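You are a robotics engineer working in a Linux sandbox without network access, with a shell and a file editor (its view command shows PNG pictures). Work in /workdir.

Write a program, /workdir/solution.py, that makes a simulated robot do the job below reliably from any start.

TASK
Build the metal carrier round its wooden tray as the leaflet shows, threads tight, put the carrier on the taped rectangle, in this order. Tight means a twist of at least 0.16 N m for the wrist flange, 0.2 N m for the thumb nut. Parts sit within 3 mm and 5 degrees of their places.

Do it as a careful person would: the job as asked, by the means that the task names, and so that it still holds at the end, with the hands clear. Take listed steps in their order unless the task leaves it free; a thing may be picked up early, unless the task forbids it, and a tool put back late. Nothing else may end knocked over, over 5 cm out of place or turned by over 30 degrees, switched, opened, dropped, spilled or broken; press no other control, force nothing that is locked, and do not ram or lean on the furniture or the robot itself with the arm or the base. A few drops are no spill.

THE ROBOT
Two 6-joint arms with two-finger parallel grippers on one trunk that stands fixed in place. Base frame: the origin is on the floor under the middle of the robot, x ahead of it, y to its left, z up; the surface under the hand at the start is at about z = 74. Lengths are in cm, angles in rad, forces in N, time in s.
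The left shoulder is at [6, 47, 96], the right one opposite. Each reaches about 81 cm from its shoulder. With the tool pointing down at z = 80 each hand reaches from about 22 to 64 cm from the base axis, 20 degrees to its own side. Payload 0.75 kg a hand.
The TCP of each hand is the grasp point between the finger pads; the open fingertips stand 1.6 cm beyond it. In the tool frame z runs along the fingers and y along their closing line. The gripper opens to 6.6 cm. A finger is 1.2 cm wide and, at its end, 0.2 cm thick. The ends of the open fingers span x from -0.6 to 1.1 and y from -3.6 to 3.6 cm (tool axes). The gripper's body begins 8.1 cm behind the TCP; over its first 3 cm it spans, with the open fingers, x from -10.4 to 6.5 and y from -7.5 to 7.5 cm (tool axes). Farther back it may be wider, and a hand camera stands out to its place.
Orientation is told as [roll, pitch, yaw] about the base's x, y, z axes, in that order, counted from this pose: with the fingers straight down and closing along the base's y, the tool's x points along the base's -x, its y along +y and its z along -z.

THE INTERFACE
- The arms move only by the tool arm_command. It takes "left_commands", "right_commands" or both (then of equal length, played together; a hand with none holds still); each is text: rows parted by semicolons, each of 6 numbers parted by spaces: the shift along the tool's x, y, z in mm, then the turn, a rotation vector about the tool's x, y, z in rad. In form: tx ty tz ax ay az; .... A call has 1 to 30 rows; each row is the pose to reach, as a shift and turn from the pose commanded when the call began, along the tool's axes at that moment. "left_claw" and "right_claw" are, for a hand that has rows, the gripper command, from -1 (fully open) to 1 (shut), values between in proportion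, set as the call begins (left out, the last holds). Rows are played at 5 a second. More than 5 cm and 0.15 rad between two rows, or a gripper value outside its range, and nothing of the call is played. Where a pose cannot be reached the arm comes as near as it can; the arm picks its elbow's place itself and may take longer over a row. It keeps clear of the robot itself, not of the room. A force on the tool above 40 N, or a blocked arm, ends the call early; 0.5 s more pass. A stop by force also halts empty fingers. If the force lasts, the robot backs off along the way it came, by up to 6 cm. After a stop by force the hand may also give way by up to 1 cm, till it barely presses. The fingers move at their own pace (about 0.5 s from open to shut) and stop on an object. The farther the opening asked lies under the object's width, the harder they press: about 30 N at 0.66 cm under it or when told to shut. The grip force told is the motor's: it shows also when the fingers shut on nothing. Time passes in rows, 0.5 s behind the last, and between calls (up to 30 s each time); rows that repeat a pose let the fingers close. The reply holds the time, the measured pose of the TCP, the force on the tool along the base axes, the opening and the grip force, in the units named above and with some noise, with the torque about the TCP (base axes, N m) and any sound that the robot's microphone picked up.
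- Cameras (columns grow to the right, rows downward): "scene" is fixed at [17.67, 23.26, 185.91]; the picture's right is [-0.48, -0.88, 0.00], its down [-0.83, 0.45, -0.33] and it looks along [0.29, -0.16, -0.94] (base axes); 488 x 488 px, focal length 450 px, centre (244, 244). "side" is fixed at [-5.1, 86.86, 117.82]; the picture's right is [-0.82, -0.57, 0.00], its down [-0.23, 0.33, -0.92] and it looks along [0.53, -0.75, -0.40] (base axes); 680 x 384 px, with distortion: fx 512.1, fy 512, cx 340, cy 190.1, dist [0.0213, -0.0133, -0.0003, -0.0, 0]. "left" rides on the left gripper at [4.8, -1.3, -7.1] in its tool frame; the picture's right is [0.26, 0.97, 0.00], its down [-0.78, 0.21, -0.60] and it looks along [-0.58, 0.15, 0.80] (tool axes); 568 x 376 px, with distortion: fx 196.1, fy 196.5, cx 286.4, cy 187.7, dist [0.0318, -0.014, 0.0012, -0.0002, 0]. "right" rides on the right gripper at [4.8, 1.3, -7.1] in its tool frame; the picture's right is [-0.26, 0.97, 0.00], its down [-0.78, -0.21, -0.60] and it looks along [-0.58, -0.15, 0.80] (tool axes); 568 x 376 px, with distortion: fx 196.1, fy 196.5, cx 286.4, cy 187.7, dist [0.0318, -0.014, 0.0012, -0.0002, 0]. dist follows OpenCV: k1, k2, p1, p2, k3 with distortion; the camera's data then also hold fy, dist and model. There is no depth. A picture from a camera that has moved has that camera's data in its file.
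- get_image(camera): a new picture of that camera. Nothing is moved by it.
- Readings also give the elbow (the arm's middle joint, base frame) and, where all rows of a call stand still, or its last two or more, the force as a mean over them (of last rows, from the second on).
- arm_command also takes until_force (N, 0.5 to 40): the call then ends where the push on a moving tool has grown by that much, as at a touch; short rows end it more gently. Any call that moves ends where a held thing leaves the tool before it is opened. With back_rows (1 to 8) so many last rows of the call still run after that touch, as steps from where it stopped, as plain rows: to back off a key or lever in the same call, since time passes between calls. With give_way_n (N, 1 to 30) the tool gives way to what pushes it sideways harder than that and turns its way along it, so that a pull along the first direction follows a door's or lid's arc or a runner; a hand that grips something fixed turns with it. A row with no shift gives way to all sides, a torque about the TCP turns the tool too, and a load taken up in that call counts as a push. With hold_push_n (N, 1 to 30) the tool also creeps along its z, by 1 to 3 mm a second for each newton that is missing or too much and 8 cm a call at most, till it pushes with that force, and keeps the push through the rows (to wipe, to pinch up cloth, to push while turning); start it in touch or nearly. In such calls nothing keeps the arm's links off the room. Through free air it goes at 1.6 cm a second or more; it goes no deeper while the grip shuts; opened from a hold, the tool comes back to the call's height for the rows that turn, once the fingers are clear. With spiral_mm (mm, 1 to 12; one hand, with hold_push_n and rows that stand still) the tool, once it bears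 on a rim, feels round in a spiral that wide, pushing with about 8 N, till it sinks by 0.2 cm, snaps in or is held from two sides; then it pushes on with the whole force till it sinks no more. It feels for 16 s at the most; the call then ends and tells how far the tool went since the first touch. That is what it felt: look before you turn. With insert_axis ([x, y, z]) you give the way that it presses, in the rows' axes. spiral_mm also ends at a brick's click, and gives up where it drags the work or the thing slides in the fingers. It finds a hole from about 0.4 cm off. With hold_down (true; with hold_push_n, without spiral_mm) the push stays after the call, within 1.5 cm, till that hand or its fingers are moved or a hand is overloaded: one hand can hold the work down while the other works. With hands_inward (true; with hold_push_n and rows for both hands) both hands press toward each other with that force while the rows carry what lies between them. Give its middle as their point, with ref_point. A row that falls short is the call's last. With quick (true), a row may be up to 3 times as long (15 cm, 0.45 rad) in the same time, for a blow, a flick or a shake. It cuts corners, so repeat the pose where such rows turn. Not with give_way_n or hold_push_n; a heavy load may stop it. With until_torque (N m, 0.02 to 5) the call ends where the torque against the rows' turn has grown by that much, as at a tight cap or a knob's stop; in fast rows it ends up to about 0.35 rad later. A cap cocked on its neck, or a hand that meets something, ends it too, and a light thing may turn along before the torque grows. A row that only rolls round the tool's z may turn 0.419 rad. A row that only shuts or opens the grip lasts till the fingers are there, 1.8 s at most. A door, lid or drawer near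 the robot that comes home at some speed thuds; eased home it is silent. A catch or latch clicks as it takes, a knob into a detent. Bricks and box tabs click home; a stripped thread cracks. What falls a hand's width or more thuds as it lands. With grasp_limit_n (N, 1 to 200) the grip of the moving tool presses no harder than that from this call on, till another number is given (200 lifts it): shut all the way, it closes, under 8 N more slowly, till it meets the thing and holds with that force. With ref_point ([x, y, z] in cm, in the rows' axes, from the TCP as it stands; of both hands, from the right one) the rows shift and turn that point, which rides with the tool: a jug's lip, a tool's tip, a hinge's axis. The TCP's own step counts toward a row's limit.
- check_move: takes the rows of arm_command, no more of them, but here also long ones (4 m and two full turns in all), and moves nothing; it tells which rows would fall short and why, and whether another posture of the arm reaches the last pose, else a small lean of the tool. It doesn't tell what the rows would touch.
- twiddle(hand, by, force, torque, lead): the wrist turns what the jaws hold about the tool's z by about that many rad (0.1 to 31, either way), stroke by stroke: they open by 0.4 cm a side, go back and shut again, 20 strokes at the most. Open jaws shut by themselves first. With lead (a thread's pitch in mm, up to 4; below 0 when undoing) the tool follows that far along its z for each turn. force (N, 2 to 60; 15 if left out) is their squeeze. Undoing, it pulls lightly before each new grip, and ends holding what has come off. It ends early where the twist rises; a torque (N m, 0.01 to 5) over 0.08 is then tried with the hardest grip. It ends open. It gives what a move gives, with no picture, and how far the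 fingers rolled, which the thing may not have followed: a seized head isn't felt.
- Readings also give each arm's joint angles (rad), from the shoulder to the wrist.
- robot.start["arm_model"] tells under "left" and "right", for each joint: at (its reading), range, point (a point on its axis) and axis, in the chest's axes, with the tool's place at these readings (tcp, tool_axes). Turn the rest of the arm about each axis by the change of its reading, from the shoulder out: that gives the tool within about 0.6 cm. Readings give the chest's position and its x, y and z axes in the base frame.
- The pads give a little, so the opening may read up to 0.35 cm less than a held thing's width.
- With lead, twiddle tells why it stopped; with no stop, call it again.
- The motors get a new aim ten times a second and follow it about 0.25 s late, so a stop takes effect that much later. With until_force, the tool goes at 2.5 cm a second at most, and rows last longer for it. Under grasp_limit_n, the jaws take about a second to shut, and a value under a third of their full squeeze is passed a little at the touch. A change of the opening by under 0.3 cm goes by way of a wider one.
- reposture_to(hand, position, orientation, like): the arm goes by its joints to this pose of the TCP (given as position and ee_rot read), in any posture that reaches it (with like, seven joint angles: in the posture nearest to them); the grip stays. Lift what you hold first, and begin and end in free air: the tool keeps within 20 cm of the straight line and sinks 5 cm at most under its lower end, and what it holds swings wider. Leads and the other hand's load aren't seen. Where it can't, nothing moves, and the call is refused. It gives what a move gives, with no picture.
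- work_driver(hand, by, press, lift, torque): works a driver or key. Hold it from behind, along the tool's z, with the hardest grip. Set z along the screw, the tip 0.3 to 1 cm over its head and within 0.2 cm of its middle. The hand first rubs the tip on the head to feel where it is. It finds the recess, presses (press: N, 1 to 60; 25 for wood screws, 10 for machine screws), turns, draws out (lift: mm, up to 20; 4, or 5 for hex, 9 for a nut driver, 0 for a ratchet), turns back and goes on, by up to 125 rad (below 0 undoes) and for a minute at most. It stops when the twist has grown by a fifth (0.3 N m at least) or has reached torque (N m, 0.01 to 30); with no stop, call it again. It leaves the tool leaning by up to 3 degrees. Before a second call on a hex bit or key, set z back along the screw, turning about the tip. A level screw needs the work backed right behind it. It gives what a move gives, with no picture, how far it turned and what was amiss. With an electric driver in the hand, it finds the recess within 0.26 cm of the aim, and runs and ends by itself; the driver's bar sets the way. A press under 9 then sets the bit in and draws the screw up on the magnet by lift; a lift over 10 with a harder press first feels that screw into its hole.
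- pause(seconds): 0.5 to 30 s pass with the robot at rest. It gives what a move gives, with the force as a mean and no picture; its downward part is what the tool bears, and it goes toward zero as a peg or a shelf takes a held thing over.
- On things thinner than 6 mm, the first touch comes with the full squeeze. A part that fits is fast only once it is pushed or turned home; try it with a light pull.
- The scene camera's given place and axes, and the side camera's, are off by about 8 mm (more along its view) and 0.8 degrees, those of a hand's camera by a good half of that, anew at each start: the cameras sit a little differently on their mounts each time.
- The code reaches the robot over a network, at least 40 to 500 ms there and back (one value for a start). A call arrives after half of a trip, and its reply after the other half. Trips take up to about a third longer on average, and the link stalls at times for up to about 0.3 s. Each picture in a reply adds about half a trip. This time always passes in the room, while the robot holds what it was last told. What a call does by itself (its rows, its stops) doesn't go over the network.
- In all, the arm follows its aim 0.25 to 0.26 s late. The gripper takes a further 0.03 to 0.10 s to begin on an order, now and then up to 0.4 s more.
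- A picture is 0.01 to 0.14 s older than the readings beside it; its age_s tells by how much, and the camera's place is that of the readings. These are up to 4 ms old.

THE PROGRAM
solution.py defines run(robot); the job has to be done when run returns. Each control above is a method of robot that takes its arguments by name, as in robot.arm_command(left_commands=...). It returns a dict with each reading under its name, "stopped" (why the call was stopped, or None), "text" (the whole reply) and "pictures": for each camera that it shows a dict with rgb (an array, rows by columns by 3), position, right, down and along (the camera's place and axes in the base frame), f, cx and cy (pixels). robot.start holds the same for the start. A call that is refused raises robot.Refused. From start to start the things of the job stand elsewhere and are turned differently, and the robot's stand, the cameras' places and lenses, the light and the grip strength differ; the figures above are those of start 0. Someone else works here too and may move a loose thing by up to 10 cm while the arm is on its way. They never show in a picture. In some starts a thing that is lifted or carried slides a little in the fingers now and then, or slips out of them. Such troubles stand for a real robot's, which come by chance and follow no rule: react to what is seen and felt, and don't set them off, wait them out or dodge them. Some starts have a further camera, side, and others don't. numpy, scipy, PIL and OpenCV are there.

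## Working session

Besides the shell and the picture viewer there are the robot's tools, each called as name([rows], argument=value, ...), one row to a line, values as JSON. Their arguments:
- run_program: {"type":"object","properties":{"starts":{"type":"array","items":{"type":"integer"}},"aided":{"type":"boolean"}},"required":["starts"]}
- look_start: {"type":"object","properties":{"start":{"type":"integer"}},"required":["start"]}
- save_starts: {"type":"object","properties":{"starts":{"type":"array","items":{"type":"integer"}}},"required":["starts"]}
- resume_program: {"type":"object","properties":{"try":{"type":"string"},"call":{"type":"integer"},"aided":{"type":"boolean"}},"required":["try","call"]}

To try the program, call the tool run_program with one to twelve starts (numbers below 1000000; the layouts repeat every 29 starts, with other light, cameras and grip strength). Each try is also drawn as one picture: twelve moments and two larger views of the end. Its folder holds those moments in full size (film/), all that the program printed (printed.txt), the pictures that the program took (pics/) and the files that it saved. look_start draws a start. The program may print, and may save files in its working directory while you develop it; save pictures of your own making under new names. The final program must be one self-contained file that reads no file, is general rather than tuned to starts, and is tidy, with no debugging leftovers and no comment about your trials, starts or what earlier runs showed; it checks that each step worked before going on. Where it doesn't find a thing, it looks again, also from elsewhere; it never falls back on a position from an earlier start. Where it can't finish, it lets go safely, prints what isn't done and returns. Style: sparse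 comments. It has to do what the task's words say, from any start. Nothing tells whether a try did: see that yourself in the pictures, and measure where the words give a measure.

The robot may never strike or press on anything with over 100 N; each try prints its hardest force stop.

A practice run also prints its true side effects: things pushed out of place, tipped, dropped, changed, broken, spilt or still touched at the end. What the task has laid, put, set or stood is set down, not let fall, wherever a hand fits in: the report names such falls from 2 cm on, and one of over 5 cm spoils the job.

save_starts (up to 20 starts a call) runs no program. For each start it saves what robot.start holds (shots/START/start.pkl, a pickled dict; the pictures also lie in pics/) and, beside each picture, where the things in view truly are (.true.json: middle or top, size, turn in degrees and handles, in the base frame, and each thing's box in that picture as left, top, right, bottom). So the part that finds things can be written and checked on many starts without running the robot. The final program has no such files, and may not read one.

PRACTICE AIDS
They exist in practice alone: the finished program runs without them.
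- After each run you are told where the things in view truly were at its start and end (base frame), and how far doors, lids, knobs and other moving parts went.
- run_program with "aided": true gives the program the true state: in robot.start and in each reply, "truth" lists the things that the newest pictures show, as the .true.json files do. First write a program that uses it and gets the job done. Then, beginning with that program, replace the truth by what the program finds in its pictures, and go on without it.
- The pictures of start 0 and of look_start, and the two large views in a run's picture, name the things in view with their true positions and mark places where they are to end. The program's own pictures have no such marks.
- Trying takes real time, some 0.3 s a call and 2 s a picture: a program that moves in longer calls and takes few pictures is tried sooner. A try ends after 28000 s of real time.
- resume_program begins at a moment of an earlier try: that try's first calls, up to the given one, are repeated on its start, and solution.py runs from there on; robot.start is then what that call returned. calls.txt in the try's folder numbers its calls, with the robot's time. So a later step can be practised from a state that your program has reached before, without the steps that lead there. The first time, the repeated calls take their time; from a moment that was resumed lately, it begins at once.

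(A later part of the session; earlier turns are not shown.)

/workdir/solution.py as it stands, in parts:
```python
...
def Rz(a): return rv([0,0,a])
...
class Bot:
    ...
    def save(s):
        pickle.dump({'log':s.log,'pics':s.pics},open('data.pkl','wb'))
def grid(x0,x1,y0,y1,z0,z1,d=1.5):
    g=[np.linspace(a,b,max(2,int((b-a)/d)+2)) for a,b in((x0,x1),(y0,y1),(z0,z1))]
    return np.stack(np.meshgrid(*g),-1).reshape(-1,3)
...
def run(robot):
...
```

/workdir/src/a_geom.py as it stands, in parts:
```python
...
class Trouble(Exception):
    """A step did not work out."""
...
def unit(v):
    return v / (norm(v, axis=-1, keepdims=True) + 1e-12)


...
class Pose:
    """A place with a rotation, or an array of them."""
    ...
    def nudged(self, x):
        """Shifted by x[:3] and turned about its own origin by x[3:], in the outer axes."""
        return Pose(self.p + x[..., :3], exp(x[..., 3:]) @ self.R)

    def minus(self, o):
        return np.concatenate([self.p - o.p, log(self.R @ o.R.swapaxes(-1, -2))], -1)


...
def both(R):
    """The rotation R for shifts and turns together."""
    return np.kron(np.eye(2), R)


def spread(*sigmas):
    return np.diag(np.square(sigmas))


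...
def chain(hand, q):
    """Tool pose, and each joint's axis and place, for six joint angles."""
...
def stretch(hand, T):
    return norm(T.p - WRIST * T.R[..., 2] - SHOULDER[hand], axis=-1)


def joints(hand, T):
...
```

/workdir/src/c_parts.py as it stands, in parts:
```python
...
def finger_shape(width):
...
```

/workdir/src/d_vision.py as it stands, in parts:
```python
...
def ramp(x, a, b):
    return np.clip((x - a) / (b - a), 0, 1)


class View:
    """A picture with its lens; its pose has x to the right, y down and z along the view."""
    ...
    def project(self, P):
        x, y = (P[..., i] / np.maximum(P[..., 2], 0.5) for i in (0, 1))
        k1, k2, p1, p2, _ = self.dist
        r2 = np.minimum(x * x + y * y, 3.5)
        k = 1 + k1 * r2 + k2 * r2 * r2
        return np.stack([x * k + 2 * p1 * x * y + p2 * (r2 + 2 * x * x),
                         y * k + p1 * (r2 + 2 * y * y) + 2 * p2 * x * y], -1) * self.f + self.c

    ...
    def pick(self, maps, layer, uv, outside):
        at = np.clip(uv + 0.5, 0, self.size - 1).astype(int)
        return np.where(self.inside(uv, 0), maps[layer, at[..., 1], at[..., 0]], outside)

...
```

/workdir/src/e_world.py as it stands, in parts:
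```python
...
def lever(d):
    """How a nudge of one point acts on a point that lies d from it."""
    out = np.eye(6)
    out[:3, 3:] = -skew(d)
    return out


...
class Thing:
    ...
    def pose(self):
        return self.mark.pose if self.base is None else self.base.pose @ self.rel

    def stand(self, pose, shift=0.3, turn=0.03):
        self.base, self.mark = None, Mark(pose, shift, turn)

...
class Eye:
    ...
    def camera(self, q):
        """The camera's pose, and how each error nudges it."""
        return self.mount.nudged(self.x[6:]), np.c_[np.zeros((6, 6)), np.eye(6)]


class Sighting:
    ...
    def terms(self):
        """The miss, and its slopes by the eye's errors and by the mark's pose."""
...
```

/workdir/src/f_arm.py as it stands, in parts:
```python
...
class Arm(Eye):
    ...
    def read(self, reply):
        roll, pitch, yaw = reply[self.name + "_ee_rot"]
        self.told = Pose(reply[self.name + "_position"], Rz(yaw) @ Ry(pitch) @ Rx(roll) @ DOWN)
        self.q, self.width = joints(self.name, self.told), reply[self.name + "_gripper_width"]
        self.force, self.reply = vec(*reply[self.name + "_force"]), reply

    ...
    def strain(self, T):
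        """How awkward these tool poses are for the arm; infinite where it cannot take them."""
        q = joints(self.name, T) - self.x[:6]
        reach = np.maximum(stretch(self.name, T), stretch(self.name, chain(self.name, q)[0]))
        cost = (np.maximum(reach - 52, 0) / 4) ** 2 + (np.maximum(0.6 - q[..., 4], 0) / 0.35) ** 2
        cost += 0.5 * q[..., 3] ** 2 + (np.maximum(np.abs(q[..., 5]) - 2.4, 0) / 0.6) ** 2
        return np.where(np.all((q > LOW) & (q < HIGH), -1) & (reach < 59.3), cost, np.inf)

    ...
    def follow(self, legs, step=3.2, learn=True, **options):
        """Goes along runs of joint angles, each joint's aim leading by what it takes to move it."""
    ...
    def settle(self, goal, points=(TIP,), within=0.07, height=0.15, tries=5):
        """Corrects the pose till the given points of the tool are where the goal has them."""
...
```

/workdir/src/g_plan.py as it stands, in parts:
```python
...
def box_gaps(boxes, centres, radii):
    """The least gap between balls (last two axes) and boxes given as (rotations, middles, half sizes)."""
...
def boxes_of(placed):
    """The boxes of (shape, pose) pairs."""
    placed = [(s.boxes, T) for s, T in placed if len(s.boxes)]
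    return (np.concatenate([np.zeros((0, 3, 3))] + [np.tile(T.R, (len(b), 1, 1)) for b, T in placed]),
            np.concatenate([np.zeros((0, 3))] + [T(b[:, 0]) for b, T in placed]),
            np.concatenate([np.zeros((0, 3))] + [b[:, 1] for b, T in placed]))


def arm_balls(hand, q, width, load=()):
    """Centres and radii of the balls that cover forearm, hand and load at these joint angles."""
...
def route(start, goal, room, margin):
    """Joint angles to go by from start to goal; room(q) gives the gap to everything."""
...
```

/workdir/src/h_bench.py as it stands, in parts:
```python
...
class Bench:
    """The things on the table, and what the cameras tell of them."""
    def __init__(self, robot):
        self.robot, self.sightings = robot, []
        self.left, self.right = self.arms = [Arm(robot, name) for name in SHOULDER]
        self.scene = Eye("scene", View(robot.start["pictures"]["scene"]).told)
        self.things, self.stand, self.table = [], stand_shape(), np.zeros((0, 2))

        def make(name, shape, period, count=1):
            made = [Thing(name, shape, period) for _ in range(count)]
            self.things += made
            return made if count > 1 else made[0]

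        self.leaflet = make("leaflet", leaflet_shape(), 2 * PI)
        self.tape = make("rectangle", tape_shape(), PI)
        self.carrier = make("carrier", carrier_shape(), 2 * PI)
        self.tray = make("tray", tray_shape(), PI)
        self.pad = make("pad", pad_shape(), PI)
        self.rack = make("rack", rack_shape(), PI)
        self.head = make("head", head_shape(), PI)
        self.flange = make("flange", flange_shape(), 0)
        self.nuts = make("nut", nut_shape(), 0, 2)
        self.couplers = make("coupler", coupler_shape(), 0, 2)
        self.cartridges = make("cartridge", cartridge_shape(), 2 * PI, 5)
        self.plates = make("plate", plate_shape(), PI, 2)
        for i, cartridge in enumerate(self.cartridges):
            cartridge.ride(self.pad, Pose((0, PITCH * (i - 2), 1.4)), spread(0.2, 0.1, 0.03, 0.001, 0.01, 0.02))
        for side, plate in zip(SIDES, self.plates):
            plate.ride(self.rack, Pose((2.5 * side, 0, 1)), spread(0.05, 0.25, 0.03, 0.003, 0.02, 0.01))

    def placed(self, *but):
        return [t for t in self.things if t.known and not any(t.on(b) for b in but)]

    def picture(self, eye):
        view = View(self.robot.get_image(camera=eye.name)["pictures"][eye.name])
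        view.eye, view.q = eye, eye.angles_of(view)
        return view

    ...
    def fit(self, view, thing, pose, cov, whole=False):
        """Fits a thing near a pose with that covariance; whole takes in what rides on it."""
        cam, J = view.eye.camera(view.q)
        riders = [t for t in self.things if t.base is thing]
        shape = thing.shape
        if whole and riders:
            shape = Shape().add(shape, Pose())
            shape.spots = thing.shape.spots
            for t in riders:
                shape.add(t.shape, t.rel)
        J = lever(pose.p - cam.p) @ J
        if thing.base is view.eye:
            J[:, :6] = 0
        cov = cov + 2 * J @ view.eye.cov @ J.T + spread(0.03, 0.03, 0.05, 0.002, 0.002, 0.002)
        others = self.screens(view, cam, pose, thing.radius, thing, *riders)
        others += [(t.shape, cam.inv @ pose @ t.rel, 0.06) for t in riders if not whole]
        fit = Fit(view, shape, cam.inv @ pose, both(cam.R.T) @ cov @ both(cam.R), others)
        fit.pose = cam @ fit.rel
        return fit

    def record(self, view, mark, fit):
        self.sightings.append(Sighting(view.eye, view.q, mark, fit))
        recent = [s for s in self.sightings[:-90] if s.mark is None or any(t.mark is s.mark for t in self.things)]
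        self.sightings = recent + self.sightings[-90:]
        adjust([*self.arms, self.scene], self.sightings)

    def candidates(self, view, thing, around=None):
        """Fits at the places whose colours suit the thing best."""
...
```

```bash
cd /workdir && cat >> src/h_bench.py <<'E'

    def hunt(self, view, thing, around=None, ease=0.0):
        """Looks for a thing all over a picture, or round a point."""
        need = (1.75 if thing.period == 0 else 1.45) - ease
        fits = [f for f in self.candidates(view, thing, around) if f.part > 0.35 and f.share + f.tint > need
                and f.share > 0.65 - ease and all(norm(f.pose.p - p) > 2.5 for t, p in self.mistakes if t is thing)]
        if fits:
            fit = max(fits, key=lambda f: f.score)
            thing.stand(fit.pose)
            self.record(view, thing.mark, fit)
        return bool(fits)

    def spot(self, view, thing, wide=(1, 5), least=0.15):
        """Measures a thing anew that should be about where it was; tells whether it was seen."""
        if thing.base is None:
            known = thing.mark.cov
            loose = spread(0.25, 0.25, 0.004, 0.0004, 0.0004, 0.02 if thing.period else 0.0002)
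        else:
            R = both(thing.base.pose.R)
            known, loose = np.zeros((6, 6)), R @ thing.play @ R.T
        for k in wide:
            fit = self.fit(view, thing, thing.pose, known + k * k * loose)
            if fit.part < least:
                return False
            if fit.share > 0.55 and fit.share + 0.4 * fit.tint > 0.85:
                break
        else:
            return False
        if thing.base is not None:
            thing.rel = thing.base.pose.inv @ fit.pose
            return True
        d = fit.pose.minus(thing.pose) * (1, 1, 0, 0, 0, thing.period > 0)
        if d @ np.linalg.solve(known + fit.doubt + spread(0.07, 0.07, 1, 1, 1, 0.006), d) > 25:
            thing.stand(fit.pose)
        self.record(view, thing.mark, fit)
        last = self.sightings[-1]
        miss, _, J = last.terms()
        hold = np.linalg.inv(spread(0.1, 0.1, 0.05, 0.002, 0.002, 0.005))
        thing.mark.pose = thing.pose.nudged(-np.linalg.solve(J.T @ last.weight @ J + hold, J.T @ last.weight @ miss))
        return True

    def spot_fingers(self, view):
        arm = view.eye
        cam, J = arm.camera(view.q)
        J = both(cam.R.T) @ lever(arm.pose.p - cam.p) @ J[:, 6:]
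        cov = J @ arm.cov[6:, 6:] @ J.T + spread(0.03, 0.03, 0.03, 0.001, 0.001, 0.001)
        fit = Fit(view, finger_shape(round(arm.width, 2)), cam.inv @ arm.pose, cov)
        if fit.share > 0.45:
            self.record(view, None, fit)

    def room(self, arm, *but, width=None, load=None):
        """A function of joint angles: the gap between the arm with its load and everything but these things."""
        if load is None:
            load = [(t.shape, arm.pose.inv @ t.pose) for t in self.placed() if t.on(arm)]
        balls = [np.c_[at(shape.balls()[:, :3]), shape.balls()[:, 3]] for shape, at in load]
        other = next(a for a in self.arms if a is not arm)
        centres, radii = arm_balls(other.name, other.angles, OPEN)
        big = radii > 1.2
        cubes = np.tile(I3, (big.sum(), 1, 1)), centres[big], radii[big, None] + 2 * np.ones(3)
        boxes = boxes_of([(self.stand, Pose())] + [(t.shape, t.pose) for t in self.placed(arm, *but)])
        boxes = [np.concatenate(pair) for pair in zip(boxes, cubes)]
        width = arm.width if width is None else width

        def gaps(q):
            out = []
            for i in range(0, len(q), 24):
                centres, radii = arm_balls(arm.name, q[i:i + 24], width, balls)
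                out.append(np.minimum(box_gaps(boxes, centres, radii), (centres[..., 2] - radii).min(-1) - TABLE))
            return np.concatenate(out)
        return gaps

    def margin(self, arm):
        J = arm.camera(arm.q)[1][:3]
        return 1.5 + min(3.5, 2 * np.sqrt(np.trace(J @ arm.cov @ J.T)))

    def travel(self, arm, goal, step=3.2, **options):
        """Takes the tool to a pose by a free way."""
        for _ in range(3):
            legs = route(arm.angles, joints(arm.name, goal), self.room(arm), self.margin(arm))
            if legs is None:
                raise Trouble(f"the {arm.name} arm has no free way")
            if arm.follow(legs, step, **options):
                return
            step = 0.5 * step
        raise Trouble(f"the {arm.name} arm is held up")

    def best(self, arm, poses, cost, gap, room=None):
        """Index of the cheapest of the tool poses that the arm can take with that gap to everything, or None."""
        cost = cost + arm.strain(poses)
        order = np.argsort(cost)[:np.isfinite(cost).sum()]
        room = room or self.room(arm)
        for i in range(0, len(order), 24):
            some = order[i:i + 24]
            free = some[room(joints(arm.name, poses[some])) > gap]
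            if len(free):
                return free[0]
        return None

    def way(self, arm, poses):
        return norm((joints(arm.name, poses) - arm.angles) * (1.5, 1.5, 1, 0.6, 0.6, 0.5), axis=-1)

    def vantages(self, arm, point, near, far, count=1500):
        """Tool poses from which the hand's camera has a point in plain view."""
        lean = rng.normal(size=(count, 3)) * (0.3, 0.3, 0) * rng.uniform(0, 1.3, (count, 1))
        R = exp(lean) @ Rz(rng.uniform(-PI, PI, count)) @ DOWN
        sight = unit(np.c_[rng.uniform(-0.25, 0.25, count), rng.uniform(-0.55, -0.2, count), np.ones(count)])
        held = arm.mount(sight * rng.uniform(near, far, (count, 1)))
        return Pose(point - (R @ held[..., None])[..., 0], R)

    def park(self, arm, turn=0):
        """Folds the arm to where it hides little of the table from the scene camera."""
        az, radius, z = grid(-SIGN[arm.name] * np.linspace(-0.7, 0.9, 9), (21, 26), (97, 104)).T
        poses = Pose(np.c_[6 + radius * np.cos(az), SHOULDER[arm.name][1] + radius * np.sin(az), z], Rz(az) @ DOWN)
        q = joints(arm.name, poses)
        centres = np.concatenate([arm_balls(arm.name, q, OPEN)[0][:, -15:], chain(arm.name, q)[2][:, 2:4]], 1)
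        eye = self.scene.mount.p
        shade = eye + (centres - eye) * (eye[2] - TABLE) / np.maximum(eye[2] - centres[..., 2:], 1)
        cost = (ramp(shade[..., 0], 14, 26) * ramp(shade[..., 0], 95, 80) * ramp(np.abs(shade[..., 1]), 68, 52)).sum(1)
        cost = cost + 3 * ramp(np.abs(poses.p[:, 1]), 47, 33) + turn * rng.uniform(0, 30, len(q))
        i = self.best(arm, poses, cost + 0.3 * self.way(arm, poses), 3.0)
        if i is not None and self.way(arm, poses[i]) > 0.1:
            self.travel(arm, poses[i])

    def outline(self, view):
        """Adds what the picture shows of the table's top."""
        xy = grid(np.arange(16, 100, 0.5), np.arange(-90, 90, 0.5))
        uv = view.project(view.eye.camera(view.q)[0].inv(np.c_[xy, np.full(len(xy), TABLE)]))
        green = (view.pick(view.colours, GROUND, uv, 0) > 0.8).astype(np.uint8).reshape(-1, 360)
        green = cv2.morphologyEx(green, cv2.MORPH_OPEN, np.ones((7, 7), np.uint8))
        pts = np.r_[self.table, xy[green.ravel() > 0]]
        if len(pts) > 50:
            self.table = pts[ConvexHull(pts).vertices]

    def inland(self, xy):
        """How far points lie within the table's edge."""
        sides = ConvexHull(self.table).equations
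        return -(xy[..., :2] @ sides[:, :2].T + sides[:, 2]).max(-1)

    def missing(self):
        return [t for t in self.things if t.base is None and t.mark is None]

    def survey(self):
        """Finds all that is missing in the scene picture, with the arms out of the way."""
        for turn in range(3):
            if self.missing():
                for arm in self.arms:
                    self.park(arm, turn)
                view = self.picture(self.scene)
                for ease in (0.0, 0.1 * turn + 0.1):
                    for thing in self.missing():
                        self.hunt(view, thing, ease=ease)
                self.outline(view)

    def calibrate(self, arm, views=7):
        """Looks at the large things from many sides, to learn the errors of the arm's readings."""
        large = [t for t in (self.carrier, self.tray, self.head, self.rack) if t.mark]
        good = 0
        for i in range(2 * views):
            far = norm([(t.pose.p - SHOULDER[arm.name])[:2] for t in large], axis=1)
            target = large[np.argmin(far + rng.uniform(0, 25, len(large)) * (i > 0) - 20 * (np.arange(len(large)) == 0))]
            poses = self.vantages(arm, target.pose.p + EZ, 24, 38, 600)
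            poses = poses[np.isfinite(arm.strain(poses))]
            news = [np.linalg.slogdet(np.eye(6) + np.diag([400] * 3 + [2e5] * 3) @ J @ arm.cov @ J.T)[1]
                    for J in (arm.camera(q)[1] for q in joints(arm.name, poses))]
            k = self.best(arm, poses, 1.5 * self.way(arm, poses) - 2 * np.array(news), self.margin(arm) + 1)
            if k is None:
                continue
            self.travel(arm, poses[k])
            view = self.picture(arm)
            if good < 3:
                self.spot_fingers(view)
            if self.spot(view, target, least=0.3):
                good += 1
                for thing in (self.tape, self.flange, *large, *self.nuts):
                    if thing is not target and thing.mark and norm(thing.pose.p - arm.pose.p) < 32:
                        self.spot(view, thing, (1,), 0.4)
            if good == views:
                return
        raise Trouble(f"the {arm.name} camera does not make out the parts")
E
python - <<'E'
s=open('/workdir/src/h_bench.py').read()
s=s.replace("self.robot, self.sightings = robot, []","self.robot, self.sightings, self.mistakes = robot, [], []")
s=s.replace('''        cov = cov + 2 * J @ view.eye.cov @ J.T + spread(0.03, 0.03, 0.05, 0.002, 0.002, 0.002)
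''','''        doubt = 2 * J @ view.eye.cov @ J.T + spread(0.03, 0.03, 0.05, 0.002, 0.002, 0.002)
''')
s=s.replace("both(cam.R.T) @ cov @ both(cam.R), others)\n        fit.pose = cam @ fit.rel","both(cam.R.T) @ (cov + doubt) @ both(cam.R), others)\n        fit.pose, fit.doubt = cam @ fit.rel, doubt")
open('/workdir/src/h_bench.py','w').write(s)
E
mkdir -p dv && cat > dv/hooks.py <<'E'


# ======== development hooks
import pickle, time, traceback, copy
np.set_printoptions(precision=3, suppress=True, linewidth=200)
class D: pics=[]; calls=[]; lines=[]; t=0; B=None; truth=None; n=0; cpu=0
def say(*a):
    D.lines.append('[%d %.0fs p%d] '%(D.n,D.t,len(D.pics))+' '.join(str(x) for x in a))
def PP(T): return None if T is None else (np.array(T.p),np.array(T.R))
def fmt(T): return '(%.2f %.2f %.2f y%.1f t%.1f)'%(*T.p,np.degrees(T.yaw),np.degrees(np.arccos(min(1,abs(T.R[2,2])))))
class Proxy:
    def __init__(s,r): s._r=r; s.start=r.start; s.Refused=r.Refused; D.truth=r.start.get('truth')
    def __getattr__(s,k):
        f=getattr(s._r,k)
        def g(**a):
            D.n+=1
            try: r=f(**a)
            except Exception as e: say('REFUSED',k,str(e)[:300]); raise
            D.t=r.get('time',D.t)
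            if r.get('truth'): D.truth=r['truth']
            D.calls.append((k,{x:y for x,y in a.items()},{x:y for x,y in r.items() if x not in('pictures','arm_model')}))
            if k=='get_image': D.last=dict(r['pictures'][a['camera']]); D.last['truth']=r.get('truth')
            else:
                keys=('time:','left_','right_','chest','left joints','right joints')
                extra=[l for l in r['text'].split('\n') if l and not l.startswith(keys)]
                if extra: say('  <%s>'%k,' | '.join(extra)[:500])
            return r
        return g
def state(B): return [(t.name,PP(t.pose)) if t.known else (t.name,None) for t in B.things]
def wrapm(cls,name):
    def deco(h):
        f=getattr(cls,name); setattr(cls,name,lambda self,*a,**k:h(f,self,*a,**k))
    return deco
@wrapm(Bench,'picture')
def _(f,B,eye):
    v=f(B,eye); D.B=B; p=D.last; p.update(cam=eye.name,q=v.q.copy(),width=getattr(eye,'width',0),n=D.n,t=D.t,fits=[],x=eye.x.copy(),mount=PP(eye.mount),state=state(B))
    p['rgb']=cv2.imencode('.png',p['rgb'])[1]; v.rec=p; v.i=len(D.pics); D.pics.append(p); return v
@wrapm(Bench,'fit')
def _(f,B,view,thing,pose,cov,whole=False):
    r=f(B,view,thing,pose,cov,whole)
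    if not whole:
        d=r.pose.minus(pose)
        view.rec['fits'].append(dict(i=B.things.index(thing),rel=PP(r.rel),guess=PP(pose),share=r.share,tint=r.tint,part=r.part,info=getattr(r,'info',None),held=thing.base is view.eye))
        say('   fit pic',view.i,view.eye.name,thing.name,'sh%.2f ti%.2f pa%.2f off%.1f'%(r.share,r.tint,r.part,getattr(r,'off',0)),'d',np.round(d[:3],2),np.round(np.degrees(d[3:]),1))
    return r
@wrapm(Bench,'hunt')
def _(f,B,view,thing,*a,**k):
    r=f(B,view,thing,*a,**k); say('hunt',view.i,thing.name,fmt(thing.pose) if r else 'NO',k); return r
def dump():
    B=D.B
    out=dict(pics=D.pics,calls=D.calls)
    if B:
        out['x']={e.name:e.x for e in B.arms+[B.scene]}; out['state']=state(B)
        ids={}
        out['sight']=[dict(eye=s.eye.name,q=s.q,mark=None if s.mark is None else ids.setdefault(id(s.mark),len(ids)),pose=s.mark and PP(s.mark.pose),rel=PP(s.rel),W=s.weight,miss=s.miss) for s in B.sightings]
        for a in B.arms: say(a.name,'x',np.round(np.degrees(a.x[:6]),2),np.round(a.x[6:9],2),np.round(np.degrees(a.x[9:]),2),'sag',np.round(a.sag*1000),'stick',np.round(a.stick*1000))
    pickle.dump(out,open('data.pkl','wb')); open('log.txt','w').write('\n'.join(D.lines)+'\n')
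def tr(name): return [t for t in D.truth if name in t['name']]
def devrun(main,robot):
    t0=time.time(); c0=time.process_time()
    try: main(Proxy(robot))
    except Exception: say(traceback.format_exc()); print(traceback.format_exc()[-600:])
    say('real %.0f cpu %.0f'%(time.time()-t0,time.process_time()-c0)); print(D.lines[-1]); dump()
E
cat > build.py <<'E'
import sys,glob
s=''.join(open(f).read() for f in sorted(glob.glob('/workdir/src/[a-k]_*.py')))
if len(sys.argv)>1: s+=open('/workdir/dv/hooks.py').read()+open('/workdir/dv/%s.py'%sys.argv[1]).read()+'\n\ndef run(robot):\n    devrun(main,robot)\n'
compile(s,'solution.py','exec'); open('/workdir/solution.py','w').write(s); print(len(s.split('\n')),'lines')
E
cat > dv/e3.py <<'E'
def main(robot):
    B=Bench(robot); D.B=B
    B.survey()
    for a in (B.right,B.left):
        B.calibrate(a); say('cal',a.name,np.round(np.degrees(a.x[:6]),2),a.x[6:9],'margin',B.margin(a))
        for t in B.things[:12]: say(t.name,t.known and fmt(t.pose))
        things=[B.head,B.flange,*B.nuts,*B.couplers,B.tray,B.pad,B.rack,B.carrier]
        for t in things:
            if not t.known or (t.pose.p[1]<0)!=(a is B.right) and t is not B.carrier: continue
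            d=(12,17) if t.period==0 else (16,24)
            for k in range(2 if t.period==0 else 4):
                c=t.pose([0,0,8 if t is B.rack else 1.5])
                if t is B.head: c=t.pose([rng.uniform(-6,6),0,2])
                P=B.vantages(a,c,*d,3000); cam=P@a.mount; el=np.arcsin(unit(cam.p-c)[:,2])
                i=B.best(a,P,rng.uniform(0,3,3000)+B.way(a,P)*.3+8*np.abs(el-(.7 if k%2 else 1.1)),2.2)
                if i is None: continue
                B.travel(a,P[i])
                if k==0:
                    n=D.n; ok=a.settle(P[i],tries=8); say('settle',ok,D.n-n,np.round(a.pose.minus(P[i])[:3],2),'stretch %.1f'%stretch(a.name,P[i]))
                v=B.picture(a); v.rec['tag']=t.name; B.spot(v,t)
                for r in B.things:
                    if r.base is t: B.spot(v,r,(1,))
        B.park(a)
    for t in B.things[:12]: say(t.name,t.known and fmt(t.pose))
E
cat > fake.py <<'E'
# crude offline stand-in, only to catch exceptions
import sys; from dev import *
st=start(int(sys.argv[1])); 
from scipy.spatial.transform import Rotation as Rot
class R:
    start=st; Refused=ValueError
    def __init__(s):
        s.r={k:v for k,v in st.items() if k!='pictures'}; s.r['text']=''
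        s.T={h:Pose(st[h+'_position'],Rot.from_euler('xyz',st[h+'_ee_rot']).as_matrix()@DOWN) for h in SHOULDER}; s.m={h:s.T[h].inv@View(st['pictures'][h]).told for h in SHOULDER}
    def get_image(s,camera):
        p=dict(st['pictures'][camera])
        if camera!='scene':
            c=s.T[camera]@s.m[camera]; p.update(position=c.p,right=c.R[:,0],down=c.R[:,1],along=c.R[:,2])
        return {'pictures':{camera:p},'text':''}
    def arm_command(s,**k):
        for h in SHOULDER:
            if h+'_commands' in k:
                X=np.array([[float(x) for x in r.split()] for r in k[h+'_commands'].split(';')]); P=Pose(np.r_[[[0,0,0]],X[:,:3]/10],exp(np.r_[[[0,0,0]],X[:,3:]])); d=P[1:].minus(P[:-1])
                assert norm(d[:,:3],axis=1).max()<5 and norm(d[:,3:],axis=1).max()<.15 and len(X)<=30,d
                s.T[h]=s.T[h]@P[-1]; s.r[h+'_position']=s.T[h].p; s.r[h+'_ee_rot']=Rot.from_matrix(s.T[h].R@DOWN).as_euler('xyz'); s.r['time']+=.5+.2*len(X)
            if h+'_claw' in k: s.r[h+'_gripper_width']=3.3*(1-k[h+'_claw'])
        return dict(s.r)
import os; G={}; exec(compile(open('solution.py').read(),'/workdir/solution.py','exec'),G); os.chdir('v'); G['run'](R())
E
python build.py e3 && python fake.py 21 && cut -c1-150 v/log.txt | head -40
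```

```text
1387 lines
Traceback (most recent call last):
  File "/workdir/solution.py", line 1356, in devrun
    try: main(Proxy(robot))
         ~~~~^^^^^^^^^^^^^^
  File "/workdir/solution.py", line 1363, in main
    B.calibrate(a); say('cal',a.name,np.round(np.degrees(a.x[:6]),2),a.x[6:9],'margin',B.margin(a))
    ~~~~~~~~~~~^^^
  File "/workdir/solution.py", line 1295, in calibrate
    raise Trouble(f"the {arm.name} camera does not make out the parts")
Trouble: the right camera does not make out the parts

[31 28s p15] real 16 cpu 22
[3 5s p1] hunt 0 leaflet (74.39 -3.84 74.00 y0.4 t0.0) {'ease': 0.0}
[3 5s p1] hunt 0 rectangle (43.38 -43.46 74.00 y90.9 t0.0) {'ease': 0.0}
[3 5s p1] hunt 0 carrier (52.72 -14.56 74.00 y93.2 t0.0) {'ease': 0.0}
[3 5s p1] hunt 0 tray (38.43 13.72 74.00 y98.4 t0.0) {'ease': 0.0}
[3 5s p1] hunt 0 pad (38.57 33.06 74.00 y82.3 t0.0) {'ease': 0.0}
[3 5s p1] hunt 0 rack (56.44 26.92 74.00 y3.9 t0.0) {'ease': 0.0}
[3 5s p1] hunt 0 head (60.64 -45.41 74.00 y85.0 t0.0) {'ease': 0.0}
[3 5s p1] hunt 0 flange (60.27 6.81 74.00 y-0.1 t0.0) {'ease': 0.0}
[3 5s p1] hunt 0 nut (41.80 -41.88 74.00 y0.1 t0.0) {'ease': 0.0}
[3 5s p1] hunt 0 nut (33.04 -12.18 74.00 y-0.0 t0.0) {'ease': 0.0}
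[3 5s p1] hunt 0 coupler (70.49 29.94 74.00 y-0.0 t0.0) {'ease': 0.0}
[3 5s p1] hunt 0 coupler (66.03 9.72 74.00 y0.0 t0.0) {'ease': 0.0}
[5 8s p2]    fit pic 1 right carrier sh0.27 ti0.57 pa0.74 off3.1 d [ 5.94  0.54 -1.86] [  2.8  -0.3 -13.6]
[5 8s p2]    fit pic 1 right carrier sh0.28 ti0.48 pa0.79 off2.1 d [ 4.33 -1.41 -0.26] [  1.2  -0.1 -13.9]
[7 10s p3]    fit pic 2 right carrier sh0.27 ti0.47 pa0.77 off2.9 d [ 4.36 -1.55 -2.7 ] [-4.6 -3.3  3.5]
[7 10s p3]    fit pic 2 right carrier sh0.32 ti0.49 pa0.77 off4.4 d [ 5.97 -1.78 -4.57] [-9.9 -5.2  3.1]
[9 11s p4]    fit pic 3 right carrier sh0.23 ti0.40 pa0.73 off3.0 d [1.04 4.96 0.44] [ 6.2  0.3 12.8]
[9 11s p4]    fit pic 3 right carrier sh0.24 ti0.38 pa0.73 off2.8 d [1.12 4.71 0.31] [ 7.3 -0.6 15.4]
[11 12s p5]    fit pic 4 right carrier sh0.29 ti0.45 pa0.77 off3.9 d [5.23 9.42 0.83] [ 6.1 -7.3 18.2]
[11 12s p5]    fit pic 4 right carrier sh0.32 ti0.53 pa0.77 off4.2 d [ 6.62  9.8  -0.49] [ 6.7 -8.4 20.2]
[13 13s p6]    fit pic 5 right carrier sh0.31 ti0.41 pa0.77 off3.2 d [5.89 8.84 1.62] [ 5.8 -7.8 11.4]
[13 13s p6]    fit pic 5 right carrier sh0.33 ti0.57 pa0.81 off4.6 d [7.62 8.8  0.37] [ 3.4 -7.2 28. ]
[15 15s p7]    fit pic 6 right carrier sh0.27 ti0.45 pa0.78 off1.7 d [ 2.96 -1.24 -1.48] [-0.8 -3.6 -2.5]
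[15 15s p7]    fit pic 6 right carrier sh0.33 ti0.48 pa0.78 off3.8 d [ 6.72 -2.56 -5.56] [-3.2 -3.5 -4.1]
[17 16s p8]    fit pic 7 right carrier sh0.27 ti0.30 pa0.74 off1.6 d [ 3.36 -0.21 -0.34] [ 2.  -3.3 -4.5]
[17 16s p8]    fit pic 7 right carrier sh0.27 ti0.47 pa0.76 off2.8 d [ 5.23 -0.74 -2.48] [-2.7 -6.4 -2.8]
[19 17s p9]    fit pic 8 right carrier sh0.26 ti0.40 pa0.77 off2.9 d [ 6.6  -2.86  1.67] [ -0.   -6.6 -15. ]
[19 17s p9]    fit pic 8 right carrier sh0.27 ti0.54 pa0.77 off3.1 d [ 7.2  -2.03  0.94] [ -1.1  -8.5 -17.5]
[21 18s p10]    fit pic 9 right carrier sh0.26 ti0.60 pa0.77 off3.8 d [ 9.99 -3.12  1.56] [ -4.6 -13.8   1.2]
[21 18s p10]    fit pic 9 right carrier sh0.28 ti0.52 pa0.75 off3.5 d [10.12 -2.33  1.64] [ -4.6 -11.8  -4.1]
[23 20s p11]    fit pic 10 right carrier sh0.24 ti0.53 pa0.74 off3.6 d [ 6.34 -4.   -0.18] [  1.5  -4.4 -17.2]
[23 20s p11]    fit pic 10 right carrier sh0.25 ti0.55 pa0.74 off3.9 d [ 6.96 -4.52 -0.53] [  3.2  -3.2 -15.6]
[25 21s p12]    fit pic 11 right carrier sh0.41 ti0.66 pa0.74 off5.2 d [10.68 -0.12 -0.05] [  4.6  -6.  -17.1]
[25 21s p12]    fit pic 11 right carrier sh0.69 ti0.81 pa0.79 off6.2 d [14.32 -1.98 -3.71] [  3.8  -7.8 -18.8]
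[25 21s p12]    fit pic 11 right nut sh0.00 ti0.00 pa0.00 off0.0 d [ 0.  0. -0.] [-0. -0.  0.]
[27 23s p13]    fit pic 12 right head sh0.36 ti0.52 pa0.70 off2.5 d [1.39 2.84 0.29] [ 1.8 -3.3 -4. ]
[27 23s p13]    fit pic 12 right head sh0.36 ti0.52 pa0.70 off2.3 d [1.39 2.85 0.27] [ 1.5 -3.2 -4.2]
[29 26s p14]    fit pic 13 right carrier sh0.18 ti0.28 pa0.63 off2.0 d [-0.13  4.85  1.18] [ 1.  -2.8 11. ]
[29 26s p14]    fit pic 13 right carrier sh0.21 ti0.35 pa0.70 off2.9 d [ 2.69 -7.51  0.11] [ 0.  -0.9 -7.3]
[31 28s p15]    fit pic 14 right carrier sh0.13 ti0.13 pa0.61 off1.9 d [-3.51  1.75  0.01] [0.3 1.4 4.2]
```

```bash
cd /workdir; ls; wc -l src/[a-k]_*.py dv/*.py
```

```text
ba.py
build.py
cal1.py
cal2.py
dev.py
dv
fake.py
fcal.py
mont.py
old
pics
pm.py
runs
shots
solution.py
src
start0
t1.py
t2.py
t3.py
t4.py
t5.py
tr.py
v
  154 src/a_geom.py
  129 src/b_shape.py
  215 src/c_parts.py
  207 src/d_vision.py
  110 src/e_world.py
  118 src/f_arm.py
   81 src/g_plan.py
  281 src/h_bench.py
   24 dv/e3.py
   63 dv/hooks.py
 1382 total
```

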